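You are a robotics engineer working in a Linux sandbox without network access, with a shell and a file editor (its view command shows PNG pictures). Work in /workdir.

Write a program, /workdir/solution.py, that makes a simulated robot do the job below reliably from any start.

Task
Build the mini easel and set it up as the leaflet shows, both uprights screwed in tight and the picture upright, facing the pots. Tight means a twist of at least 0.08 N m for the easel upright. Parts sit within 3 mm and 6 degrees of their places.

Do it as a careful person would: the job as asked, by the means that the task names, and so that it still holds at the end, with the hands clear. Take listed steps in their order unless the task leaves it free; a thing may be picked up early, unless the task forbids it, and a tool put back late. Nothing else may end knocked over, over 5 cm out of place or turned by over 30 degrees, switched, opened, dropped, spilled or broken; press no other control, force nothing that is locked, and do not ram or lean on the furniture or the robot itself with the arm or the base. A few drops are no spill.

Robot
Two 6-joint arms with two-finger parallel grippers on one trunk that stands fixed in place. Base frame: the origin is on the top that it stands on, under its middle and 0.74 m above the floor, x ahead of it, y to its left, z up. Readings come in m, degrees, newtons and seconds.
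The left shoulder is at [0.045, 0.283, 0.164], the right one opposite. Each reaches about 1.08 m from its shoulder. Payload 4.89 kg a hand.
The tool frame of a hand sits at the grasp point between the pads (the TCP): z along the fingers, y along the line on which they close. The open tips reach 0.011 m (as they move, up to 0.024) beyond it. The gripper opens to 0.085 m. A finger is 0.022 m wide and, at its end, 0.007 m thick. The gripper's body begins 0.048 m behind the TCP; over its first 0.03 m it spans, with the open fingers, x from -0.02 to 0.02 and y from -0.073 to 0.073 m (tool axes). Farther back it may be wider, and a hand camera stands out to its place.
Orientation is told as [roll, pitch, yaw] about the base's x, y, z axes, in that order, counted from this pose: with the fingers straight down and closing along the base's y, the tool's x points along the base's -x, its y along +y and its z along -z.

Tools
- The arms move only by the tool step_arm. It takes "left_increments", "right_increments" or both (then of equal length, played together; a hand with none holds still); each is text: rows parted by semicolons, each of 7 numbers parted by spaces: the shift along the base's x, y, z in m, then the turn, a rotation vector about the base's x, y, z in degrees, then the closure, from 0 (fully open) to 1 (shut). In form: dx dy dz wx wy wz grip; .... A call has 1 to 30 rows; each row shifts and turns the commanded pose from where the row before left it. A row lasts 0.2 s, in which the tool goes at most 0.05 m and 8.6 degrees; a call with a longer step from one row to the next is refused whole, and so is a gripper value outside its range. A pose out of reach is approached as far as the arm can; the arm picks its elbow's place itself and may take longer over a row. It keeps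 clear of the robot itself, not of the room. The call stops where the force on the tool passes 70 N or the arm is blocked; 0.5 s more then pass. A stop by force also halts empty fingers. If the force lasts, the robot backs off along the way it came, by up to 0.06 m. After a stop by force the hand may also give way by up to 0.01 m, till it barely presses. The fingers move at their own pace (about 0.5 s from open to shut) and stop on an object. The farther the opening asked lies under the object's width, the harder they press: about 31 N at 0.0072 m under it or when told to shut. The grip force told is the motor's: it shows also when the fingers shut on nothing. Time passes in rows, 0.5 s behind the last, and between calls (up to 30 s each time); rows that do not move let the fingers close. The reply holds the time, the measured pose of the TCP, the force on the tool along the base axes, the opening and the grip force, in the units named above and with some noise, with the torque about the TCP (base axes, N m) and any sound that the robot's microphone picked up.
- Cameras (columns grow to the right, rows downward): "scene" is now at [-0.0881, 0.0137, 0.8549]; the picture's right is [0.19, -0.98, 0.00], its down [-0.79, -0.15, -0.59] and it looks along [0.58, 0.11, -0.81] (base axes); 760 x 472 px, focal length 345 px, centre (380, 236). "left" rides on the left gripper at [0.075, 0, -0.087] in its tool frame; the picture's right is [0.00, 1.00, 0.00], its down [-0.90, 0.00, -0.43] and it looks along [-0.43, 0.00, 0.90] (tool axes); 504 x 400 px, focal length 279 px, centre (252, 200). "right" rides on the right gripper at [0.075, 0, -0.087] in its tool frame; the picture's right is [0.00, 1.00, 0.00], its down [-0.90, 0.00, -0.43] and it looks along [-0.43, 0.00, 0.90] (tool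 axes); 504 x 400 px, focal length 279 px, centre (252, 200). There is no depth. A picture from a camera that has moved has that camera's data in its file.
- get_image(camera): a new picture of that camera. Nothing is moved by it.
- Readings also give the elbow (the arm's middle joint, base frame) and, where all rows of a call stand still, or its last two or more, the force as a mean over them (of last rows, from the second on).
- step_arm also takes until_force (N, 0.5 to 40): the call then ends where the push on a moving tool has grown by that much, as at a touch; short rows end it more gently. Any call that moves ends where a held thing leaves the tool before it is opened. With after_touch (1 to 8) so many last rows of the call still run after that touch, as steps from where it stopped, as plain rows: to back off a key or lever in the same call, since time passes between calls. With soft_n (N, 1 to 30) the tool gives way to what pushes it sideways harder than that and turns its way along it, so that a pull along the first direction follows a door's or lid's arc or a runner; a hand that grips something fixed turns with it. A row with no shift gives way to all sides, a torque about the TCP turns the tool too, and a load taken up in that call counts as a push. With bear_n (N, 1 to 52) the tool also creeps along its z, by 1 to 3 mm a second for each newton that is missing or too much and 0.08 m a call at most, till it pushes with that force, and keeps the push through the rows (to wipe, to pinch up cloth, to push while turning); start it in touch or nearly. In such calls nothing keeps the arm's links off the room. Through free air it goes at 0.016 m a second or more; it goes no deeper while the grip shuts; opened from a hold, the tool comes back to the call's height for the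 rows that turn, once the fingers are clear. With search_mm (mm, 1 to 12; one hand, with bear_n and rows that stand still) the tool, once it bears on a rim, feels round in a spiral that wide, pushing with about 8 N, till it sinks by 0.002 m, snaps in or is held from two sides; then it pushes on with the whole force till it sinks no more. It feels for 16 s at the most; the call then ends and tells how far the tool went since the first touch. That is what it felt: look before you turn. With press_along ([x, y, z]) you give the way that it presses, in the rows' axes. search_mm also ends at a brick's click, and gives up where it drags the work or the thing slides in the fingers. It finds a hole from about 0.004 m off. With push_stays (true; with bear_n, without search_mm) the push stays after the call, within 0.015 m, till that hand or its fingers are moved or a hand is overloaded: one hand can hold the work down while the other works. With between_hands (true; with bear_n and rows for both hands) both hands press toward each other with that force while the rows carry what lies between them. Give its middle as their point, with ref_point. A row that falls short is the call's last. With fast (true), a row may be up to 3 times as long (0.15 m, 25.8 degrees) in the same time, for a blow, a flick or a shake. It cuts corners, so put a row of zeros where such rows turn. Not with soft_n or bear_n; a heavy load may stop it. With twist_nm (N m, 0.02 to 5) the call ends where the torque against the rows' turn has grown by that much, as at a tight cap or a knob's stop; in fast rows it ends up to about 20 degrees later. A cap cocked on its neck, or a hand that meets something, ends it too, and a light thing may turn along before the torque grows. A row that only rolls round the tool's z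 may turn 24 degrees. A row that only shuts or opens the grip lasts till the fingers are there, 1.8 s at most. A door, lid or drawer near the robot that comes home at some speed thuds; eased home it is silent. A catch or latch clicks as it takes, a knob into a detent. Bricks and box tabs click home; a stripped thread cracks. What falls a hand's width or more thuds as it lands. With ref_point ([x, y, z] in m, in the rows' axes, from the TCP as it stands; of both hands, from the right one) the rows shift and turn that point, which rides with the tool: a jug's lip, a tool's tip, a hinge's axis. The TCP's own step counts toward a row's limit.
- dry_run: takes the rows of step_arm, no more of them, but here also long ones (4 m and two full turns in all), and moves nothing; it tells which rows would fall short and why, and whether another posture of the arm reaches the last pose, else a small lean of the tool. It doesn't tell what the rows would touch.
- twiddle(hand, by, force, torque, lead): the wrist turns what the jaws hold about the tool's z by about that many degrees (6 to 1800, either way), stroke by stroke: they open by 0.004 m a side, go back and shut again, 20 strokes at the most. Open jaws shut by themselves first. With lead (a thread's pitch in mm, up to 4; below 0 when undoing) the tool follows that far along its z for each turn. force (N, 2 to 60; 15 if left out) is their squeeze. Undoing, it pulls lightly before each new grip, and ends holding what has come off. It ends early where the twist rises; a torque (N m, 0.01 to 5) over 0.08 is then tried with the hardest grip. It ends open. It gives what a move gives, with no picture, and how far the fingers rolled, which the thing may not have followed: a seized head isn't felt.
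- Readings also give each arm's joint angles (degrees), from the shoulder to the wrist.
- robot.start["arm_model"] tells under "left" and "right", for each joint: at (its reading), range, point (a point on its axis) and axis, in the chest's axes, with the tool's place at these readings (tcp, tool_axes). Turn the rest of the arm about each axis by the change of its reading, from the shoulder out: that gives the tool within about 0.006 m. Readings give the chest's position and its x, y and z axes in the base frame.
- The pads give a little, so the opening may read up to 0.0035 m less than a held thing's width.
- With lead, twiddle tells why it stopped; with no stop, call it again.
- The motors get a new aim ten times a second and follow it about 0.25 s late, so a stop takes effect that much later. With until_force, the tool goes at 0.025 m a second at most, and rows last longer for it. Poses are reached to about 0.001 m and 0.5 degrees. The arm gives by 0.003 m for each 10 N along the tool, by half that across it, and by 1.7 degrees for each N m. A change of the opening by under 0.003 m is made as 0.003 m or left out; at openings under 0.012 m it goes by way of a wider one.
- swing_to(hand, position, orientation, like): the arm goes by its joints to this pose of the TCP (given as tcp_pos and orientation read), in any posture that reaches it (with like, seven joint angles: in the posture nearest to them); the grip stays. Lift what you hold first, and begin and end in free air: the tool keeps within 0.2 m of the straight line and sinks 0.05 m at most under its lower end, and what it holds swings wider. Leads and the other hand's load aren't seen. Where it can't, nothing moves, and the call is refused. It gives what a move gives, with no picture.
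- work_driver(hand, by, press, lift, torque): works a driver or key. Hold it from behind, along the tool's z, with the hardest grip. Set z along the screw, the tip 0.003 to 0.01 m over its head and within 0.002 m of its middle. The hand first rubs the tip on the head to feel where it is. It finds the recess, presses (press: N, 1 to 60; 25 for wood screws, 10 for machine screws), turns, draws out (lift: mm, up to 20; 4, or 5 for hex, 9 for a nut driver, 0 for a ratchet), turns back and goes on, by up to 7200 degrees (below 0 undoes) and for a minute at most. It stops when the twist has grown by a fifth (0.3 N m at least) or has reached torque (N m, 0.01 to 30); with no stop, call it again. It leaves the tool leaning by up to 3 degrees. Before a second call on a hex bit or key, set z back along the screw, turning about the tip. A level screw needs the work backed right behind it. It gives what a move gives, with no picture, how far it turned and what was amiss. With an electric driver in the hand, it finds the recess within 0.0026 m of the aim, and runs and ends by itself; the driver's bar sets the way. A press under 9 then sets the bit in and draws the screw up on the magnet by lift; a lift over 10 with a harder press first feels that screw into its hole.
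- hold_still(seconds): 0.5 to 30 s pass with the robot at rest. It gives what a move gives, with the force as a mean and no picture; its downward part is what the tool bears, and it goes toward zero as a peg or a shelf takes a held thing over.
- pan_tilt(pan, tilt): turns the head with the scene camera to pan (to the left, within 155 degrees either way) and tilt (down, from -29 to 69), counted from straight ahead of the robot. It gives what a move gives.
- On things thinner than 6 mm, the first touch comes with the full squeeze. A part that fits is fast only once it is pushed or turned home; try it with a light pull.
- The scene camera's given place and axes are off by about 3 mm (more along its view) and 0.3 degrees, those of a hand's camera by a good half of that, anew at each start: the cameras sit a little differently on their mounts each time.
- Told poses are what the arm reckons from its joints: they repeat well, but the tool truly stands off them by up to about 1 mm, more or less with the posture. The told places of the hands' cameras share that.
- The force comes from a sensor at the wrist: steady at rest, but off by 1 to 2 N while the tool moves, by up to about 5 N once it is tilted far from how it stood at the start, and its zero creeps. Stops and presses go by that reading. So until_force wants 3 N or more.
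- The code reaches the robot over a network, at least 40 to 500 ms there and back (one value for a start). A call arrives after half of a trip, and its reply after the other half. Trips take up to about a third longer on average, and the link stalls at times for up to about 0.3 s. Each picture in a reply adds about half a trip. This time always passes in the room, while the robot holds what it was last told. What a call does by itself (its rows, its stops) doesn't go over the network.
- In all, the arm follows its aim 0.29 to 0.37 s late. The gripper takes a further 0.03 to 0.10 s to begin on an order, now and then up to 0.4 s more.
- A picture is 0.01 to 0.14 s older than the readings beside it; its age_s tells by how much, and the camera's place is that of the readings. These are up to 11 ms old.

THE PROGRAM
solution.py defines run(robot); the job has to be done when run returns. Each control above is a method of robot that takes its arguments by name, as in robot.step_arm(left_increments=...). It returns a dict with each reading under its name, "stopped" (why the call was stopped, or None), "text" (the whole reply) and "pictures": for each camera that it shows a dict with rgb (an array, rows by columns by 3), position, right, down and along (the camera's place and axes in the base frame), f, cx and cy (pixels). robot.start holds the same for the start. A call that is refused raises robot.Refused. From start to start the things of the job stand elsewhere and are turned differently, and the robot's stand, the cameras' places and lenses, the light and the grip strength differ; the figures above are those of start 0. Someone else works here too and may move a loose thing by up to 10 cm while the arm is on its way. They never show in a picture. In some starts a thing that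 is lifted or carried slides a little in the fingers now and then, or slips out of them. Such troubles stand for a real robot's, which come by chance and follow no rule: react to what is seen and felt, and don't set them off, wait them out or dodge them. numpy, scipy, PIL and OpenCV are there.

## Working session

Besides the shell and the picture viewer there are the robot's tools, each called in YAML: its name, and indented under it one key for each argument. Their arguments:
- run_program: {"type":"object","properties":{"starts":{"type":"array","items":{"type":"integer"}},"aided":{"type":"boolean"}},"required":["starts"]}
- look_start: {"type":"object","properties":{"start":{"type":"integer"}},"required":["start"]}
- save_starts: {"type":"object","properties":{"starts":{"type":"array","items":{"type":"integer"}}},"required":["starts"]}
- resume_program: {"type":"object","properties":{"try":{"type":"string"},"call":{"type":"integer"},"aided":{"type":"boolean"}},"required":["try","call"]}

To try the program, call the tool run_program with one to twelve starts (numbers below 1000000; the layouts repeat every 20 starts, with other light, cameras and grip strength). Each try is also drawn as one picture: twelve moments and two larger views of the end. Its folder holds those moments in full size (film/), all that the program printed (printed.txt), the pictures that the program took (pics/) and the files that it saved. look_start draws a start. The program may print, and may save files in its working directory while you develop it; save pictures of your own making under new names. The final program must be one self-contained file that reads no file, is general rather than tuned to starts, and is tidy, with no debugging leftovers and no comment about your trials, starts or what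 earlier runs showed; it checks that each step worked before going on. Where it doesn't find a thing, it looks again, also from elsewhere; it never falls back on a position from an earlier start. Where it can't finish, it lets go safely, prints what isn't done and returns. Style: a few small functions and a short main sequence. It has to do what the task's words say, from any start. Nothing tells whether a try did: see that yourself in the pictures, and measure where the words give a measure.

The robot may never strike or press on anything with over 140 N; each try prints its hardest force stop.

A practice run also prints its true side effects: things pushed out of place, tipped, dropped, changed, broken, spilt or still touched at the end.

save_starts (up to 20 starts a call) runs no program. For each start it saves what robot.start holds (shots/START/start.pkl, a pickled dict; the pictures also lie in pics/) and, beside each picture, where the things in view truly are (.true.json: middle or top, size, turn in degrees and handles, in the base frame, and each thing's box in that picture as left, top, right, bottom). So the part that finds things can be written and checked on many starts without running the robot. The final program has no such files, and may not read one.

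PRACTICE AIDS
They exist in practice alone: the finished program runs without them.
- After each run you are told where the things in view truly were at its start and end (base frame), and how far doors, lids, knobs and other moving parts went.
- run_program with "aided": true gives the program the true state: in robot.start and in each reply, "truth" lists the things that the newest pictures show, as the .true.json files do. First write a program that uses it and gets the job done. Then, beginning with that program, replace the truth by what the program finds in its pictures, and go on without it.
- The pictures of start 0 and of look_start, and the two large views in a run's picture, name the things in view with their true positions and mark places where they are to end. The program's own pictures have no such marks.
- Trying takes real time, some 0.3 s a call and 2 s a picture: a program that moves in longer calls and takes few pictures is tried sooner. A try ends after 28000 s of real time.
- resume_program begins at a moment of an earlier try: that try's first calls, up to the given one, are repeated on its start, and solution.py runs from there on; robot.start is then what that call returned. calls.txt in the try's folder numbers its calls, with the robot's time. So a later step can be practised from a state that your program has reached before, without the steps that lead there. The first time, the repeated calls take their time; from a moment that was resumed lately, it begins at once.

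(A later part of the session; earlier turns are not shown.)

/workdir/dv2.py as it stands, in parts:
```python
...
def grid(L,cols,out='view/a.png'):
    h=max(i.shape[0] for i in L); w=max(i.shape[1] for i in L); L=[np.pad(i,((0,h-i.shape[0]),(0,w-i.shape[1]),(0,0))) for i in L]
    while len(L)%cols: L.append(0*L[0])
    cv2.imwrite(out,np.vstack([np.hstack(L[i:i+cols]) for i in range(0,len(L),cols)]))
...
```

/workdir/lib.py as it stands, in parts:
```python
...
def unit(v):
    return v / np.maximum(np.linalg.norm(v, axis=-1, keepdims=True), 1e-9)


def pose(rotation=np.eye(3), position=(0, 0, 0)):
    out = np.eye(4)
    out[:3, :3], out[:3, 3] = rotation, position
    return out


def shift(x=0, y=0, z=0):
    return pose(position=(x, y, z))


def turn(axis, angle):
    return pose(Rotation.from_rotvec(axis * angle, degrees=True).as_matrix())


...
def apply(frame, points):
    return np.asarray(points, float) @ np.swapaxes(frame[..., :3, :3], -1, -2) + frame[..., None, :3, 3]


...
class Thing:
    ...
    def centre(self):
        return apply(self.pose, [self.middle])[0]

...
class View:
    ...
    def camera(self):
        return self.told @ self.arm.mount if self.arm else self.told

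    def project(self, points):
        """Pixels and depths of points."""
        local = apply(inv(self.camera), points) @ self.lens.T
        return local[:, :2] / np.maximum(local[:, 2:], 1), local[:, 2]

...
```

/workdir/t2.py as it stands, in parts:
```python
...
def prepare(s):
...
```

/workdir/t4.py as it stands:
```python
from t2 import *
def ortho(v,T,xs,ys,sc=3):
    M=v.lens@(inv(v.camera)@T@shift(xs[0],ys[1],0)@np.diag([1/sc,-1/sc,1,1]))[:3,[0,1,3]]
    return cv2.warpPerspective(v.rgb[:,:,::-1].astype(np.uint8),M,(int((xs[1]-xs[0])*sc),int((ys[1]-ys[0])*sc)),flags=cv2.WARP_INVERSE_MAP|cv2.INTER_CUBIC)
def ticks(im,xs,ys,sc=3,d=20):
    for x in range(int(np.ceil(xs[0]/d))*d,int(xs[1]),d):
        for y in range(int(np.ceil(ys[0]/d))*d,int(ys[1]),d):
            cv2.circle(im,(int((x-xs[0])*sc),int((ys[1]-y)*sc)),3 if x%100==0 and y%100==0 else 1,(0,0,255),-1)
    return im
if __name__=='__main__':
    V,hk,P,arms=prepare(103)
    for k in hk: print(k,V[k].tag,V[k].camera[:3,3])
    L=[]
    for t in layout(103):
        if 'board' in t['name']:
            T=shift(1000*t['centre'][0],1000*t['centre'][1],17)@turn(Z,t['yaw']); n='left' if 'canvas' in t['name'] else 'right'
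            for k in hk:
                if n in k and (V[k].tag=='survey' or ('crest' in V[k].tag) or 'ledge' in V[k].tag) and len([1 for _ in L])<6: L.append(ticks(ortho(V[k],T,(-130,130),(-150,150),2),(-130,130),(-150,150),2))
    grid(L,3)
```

```bash
cd /workdir; cat > t5.py <<'E'
from t4 import *
L=[]
for s in (101,102,103,104):
    V,hk,P,arms=prepare(s); c=P['canvas']
    best=max([k for k in hk if 'left' in k],key=lambda k:-unit(V[k].camera[:3,3]-c.centre())@c.pose[:3,1]*(V[k].project([c.centre()])[0][0][1]>30)*(V[k].project([c.centre()])[0][0][1]<250)*(abs(V[k].project([c.centre()])[0][0][0]-252)<200))
    v=V[best]; T=c.pose@shift(0,-8.5,0)@turn(X,90)
    L.append(ticks(ortho(v,T,(-100,100),(-10,140),3),(-100,100),(-10,140),3))
    px=v.project(apply(c.pose,[(0,-9,30),(0,-9,40),(-70,-9,30)]))[0].round().astype(int).clip(0,399)
    print(best,[v.chroma[p[1],p[0]]-v.tone for p in px])
    for k in hk:
        for r in('upright 1','upright 2'):
            if 'upright' in V[k].tag or (V[k].tag=='survey' and 'right' in k):
                for e in (-2,-4,225,227):
                    p=V[k].project(apply(P[r].pose,[(0,0,e)]))[0][0].round().astype(int)
                    if 0<p[0]<504 and 0<p[1]<400: print('  ',k,r,e,V[k].chroma[p[1],p[0]]-V[k].tone,V[k].rgb[p[1],p[0]]) if s==101 else 0
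grid(L,2)
E
python t5.py
```

```text
left [ 1.68 -1.9   2.1  -0.04  0.02  0.02] [-0.14  0.58  0.06]
right [ 0.02 -0.26 -2.07 -0.    0.06  0.04] [-1.55  0.82 -0.04]
002_left [array([-0.41,  0.52], dtype=float32), array([-0.45,  0.54], dtype=float32), array([-0.04,  0.09], dtype=float32)]
   004_right upright 1 -2 [ 0.1  -0.07] [112.  81.  54.]
   004_right upright 1 -4 [0.04 0.02] [93. 70. 49.]
   004_right upright 1 225 [ 0.11 -0.12] [149. 104.  62.]
   004_right upright 1 227 [-0.01  0.02] [158. 129.  94.]
   004_right upright 2 -2 [-0.01  0.11] [130. 104.  84.]
   004_right upright 2 -4 [-0.04  0.13] [150. 123.  99.]
   004_right upright 2 225 [0.02 0.  ] [188. 148. 107.]
   004_right upright 2 227 [-0.02  0.05] [188. 154. 116.]
   067_right upright 1 -2 [ 0.09 -0.03] [233. 169. 116.]
   067_right upright 1 -4 [-0.02  0.16] [146. 120. 102.]
   067_right upright 1 225 [ 0.14 -0.17] [166. 113.  65.]
   067_right upright 1 227 [-0. -0.] [180. 145. 103.]
   067_right upright 2 -2 [ 0.08 -0.01] [235. 174. 124.]
   067_right upright 2 -4 [0.06 0.05] [135.  99.  72.]
   067_right upright 2 225 [ 0.14 -0.16] [186. 126.  74.]
   067_right upright 2 227 [-0.04  0.06] [207. 172. 130.]
   069_right upright 1 -2 [ 0.07 -0.01] [223. 167. 121.]
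   069_right upright 1 -4 [0.04 0.04] [157. 122.  92.]
   069_right upright 2 -2 [ 0.09 -0.03] [169. 122.  83.]
   069_right upright 2 -4 [0.06 0.  ] [125.  94.  68.]
left [-0.22  1.4   0.69 -0.12  0.03 -0.12] [0.63 0.64 0.01]
right [ 0.58  0.12  0.64  0.01 -0.1   0.02] [-1.15 -0.45  0.01]
002_left [array([-0.42,  0.55], dtype=float32), array([-0.45,  0.51], dtype=float32), array([-0.06,  0.11], dtype=float32)]
left [ 1.16 -0.36  0.27  0.04  0.06 -0.02] [0.05 0.46 0.01]
right [-1.44 -1.33 -1.13  0.11 -0.05  0.1 ] [ 1.86 -0.85  0.  ]
002_left [array([-0.35,  0.52], dtype=float32), array([-0.42,  0.55], dtype=float32), array([-0.05,  0.1 ], dtype=float32)]
left [-0.48 -0.63 -3.12  0.03  0.   -0.03] [ 0.51 -0.72 -0.05]
right [ 0.45  2.28 -0.57 -0.04 -0.08 -0.11] [-0.9  -0.38 -0.04]
002_left [array([-0.2 ,  0.35], dtype=float32), array([-0.19,  0.34], dtype=float32), array([-0.03,  0.07], dtype=float32)]
```

View /workdir/view/a.png

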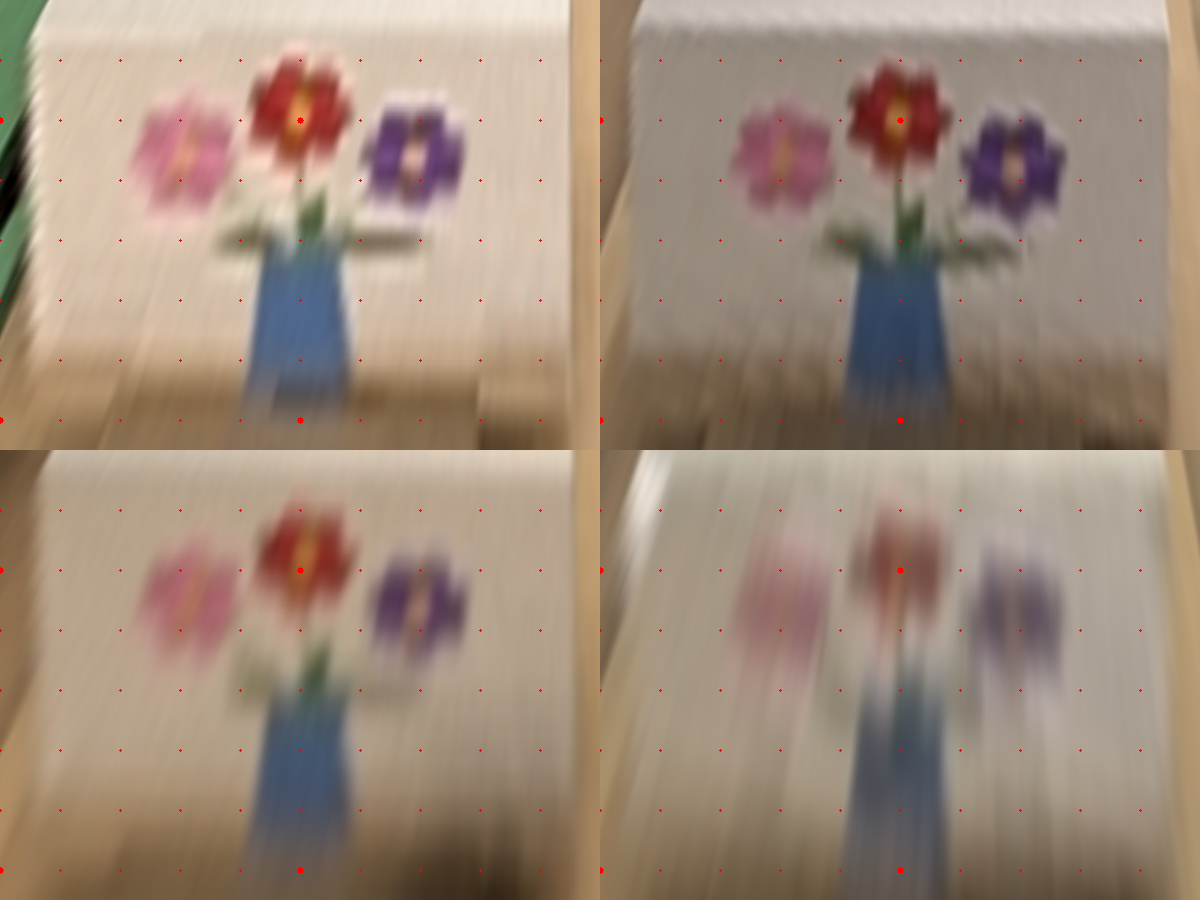

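```bash
cd /workdir; cat > t5.py <<'E'
from t4 import *
L=[]
for s in (101,102,104,106):
    V,hk,P,arms=prepare(s)
    for k in hk:
        if 'upright' in V[k].tag or (V[k].tag=='survey' and 'right' in k):
            row=[]
            for r in('upright 1','upright 2'):
                for e in (0,223):
                    p=V[k].project(apply(P[r].pose,[(0,0,e)]))[0][0].round().astype(int)
                    im=np.pad(V[k].rgb[:,:,::-1].astype(np.uint8),((300,300),(300,300),(0,0)))[p[1]+280:p[1]+320,p[0]+280:p[0]+320]
                    row.append(cv2.resize(im,(160,160),interpolation=cv2.INTER_CUBIC))
            L.append(np.hstack(row))
grid(L,2)
E
python t5.py >/dev/null
```

```text
(no output)
```

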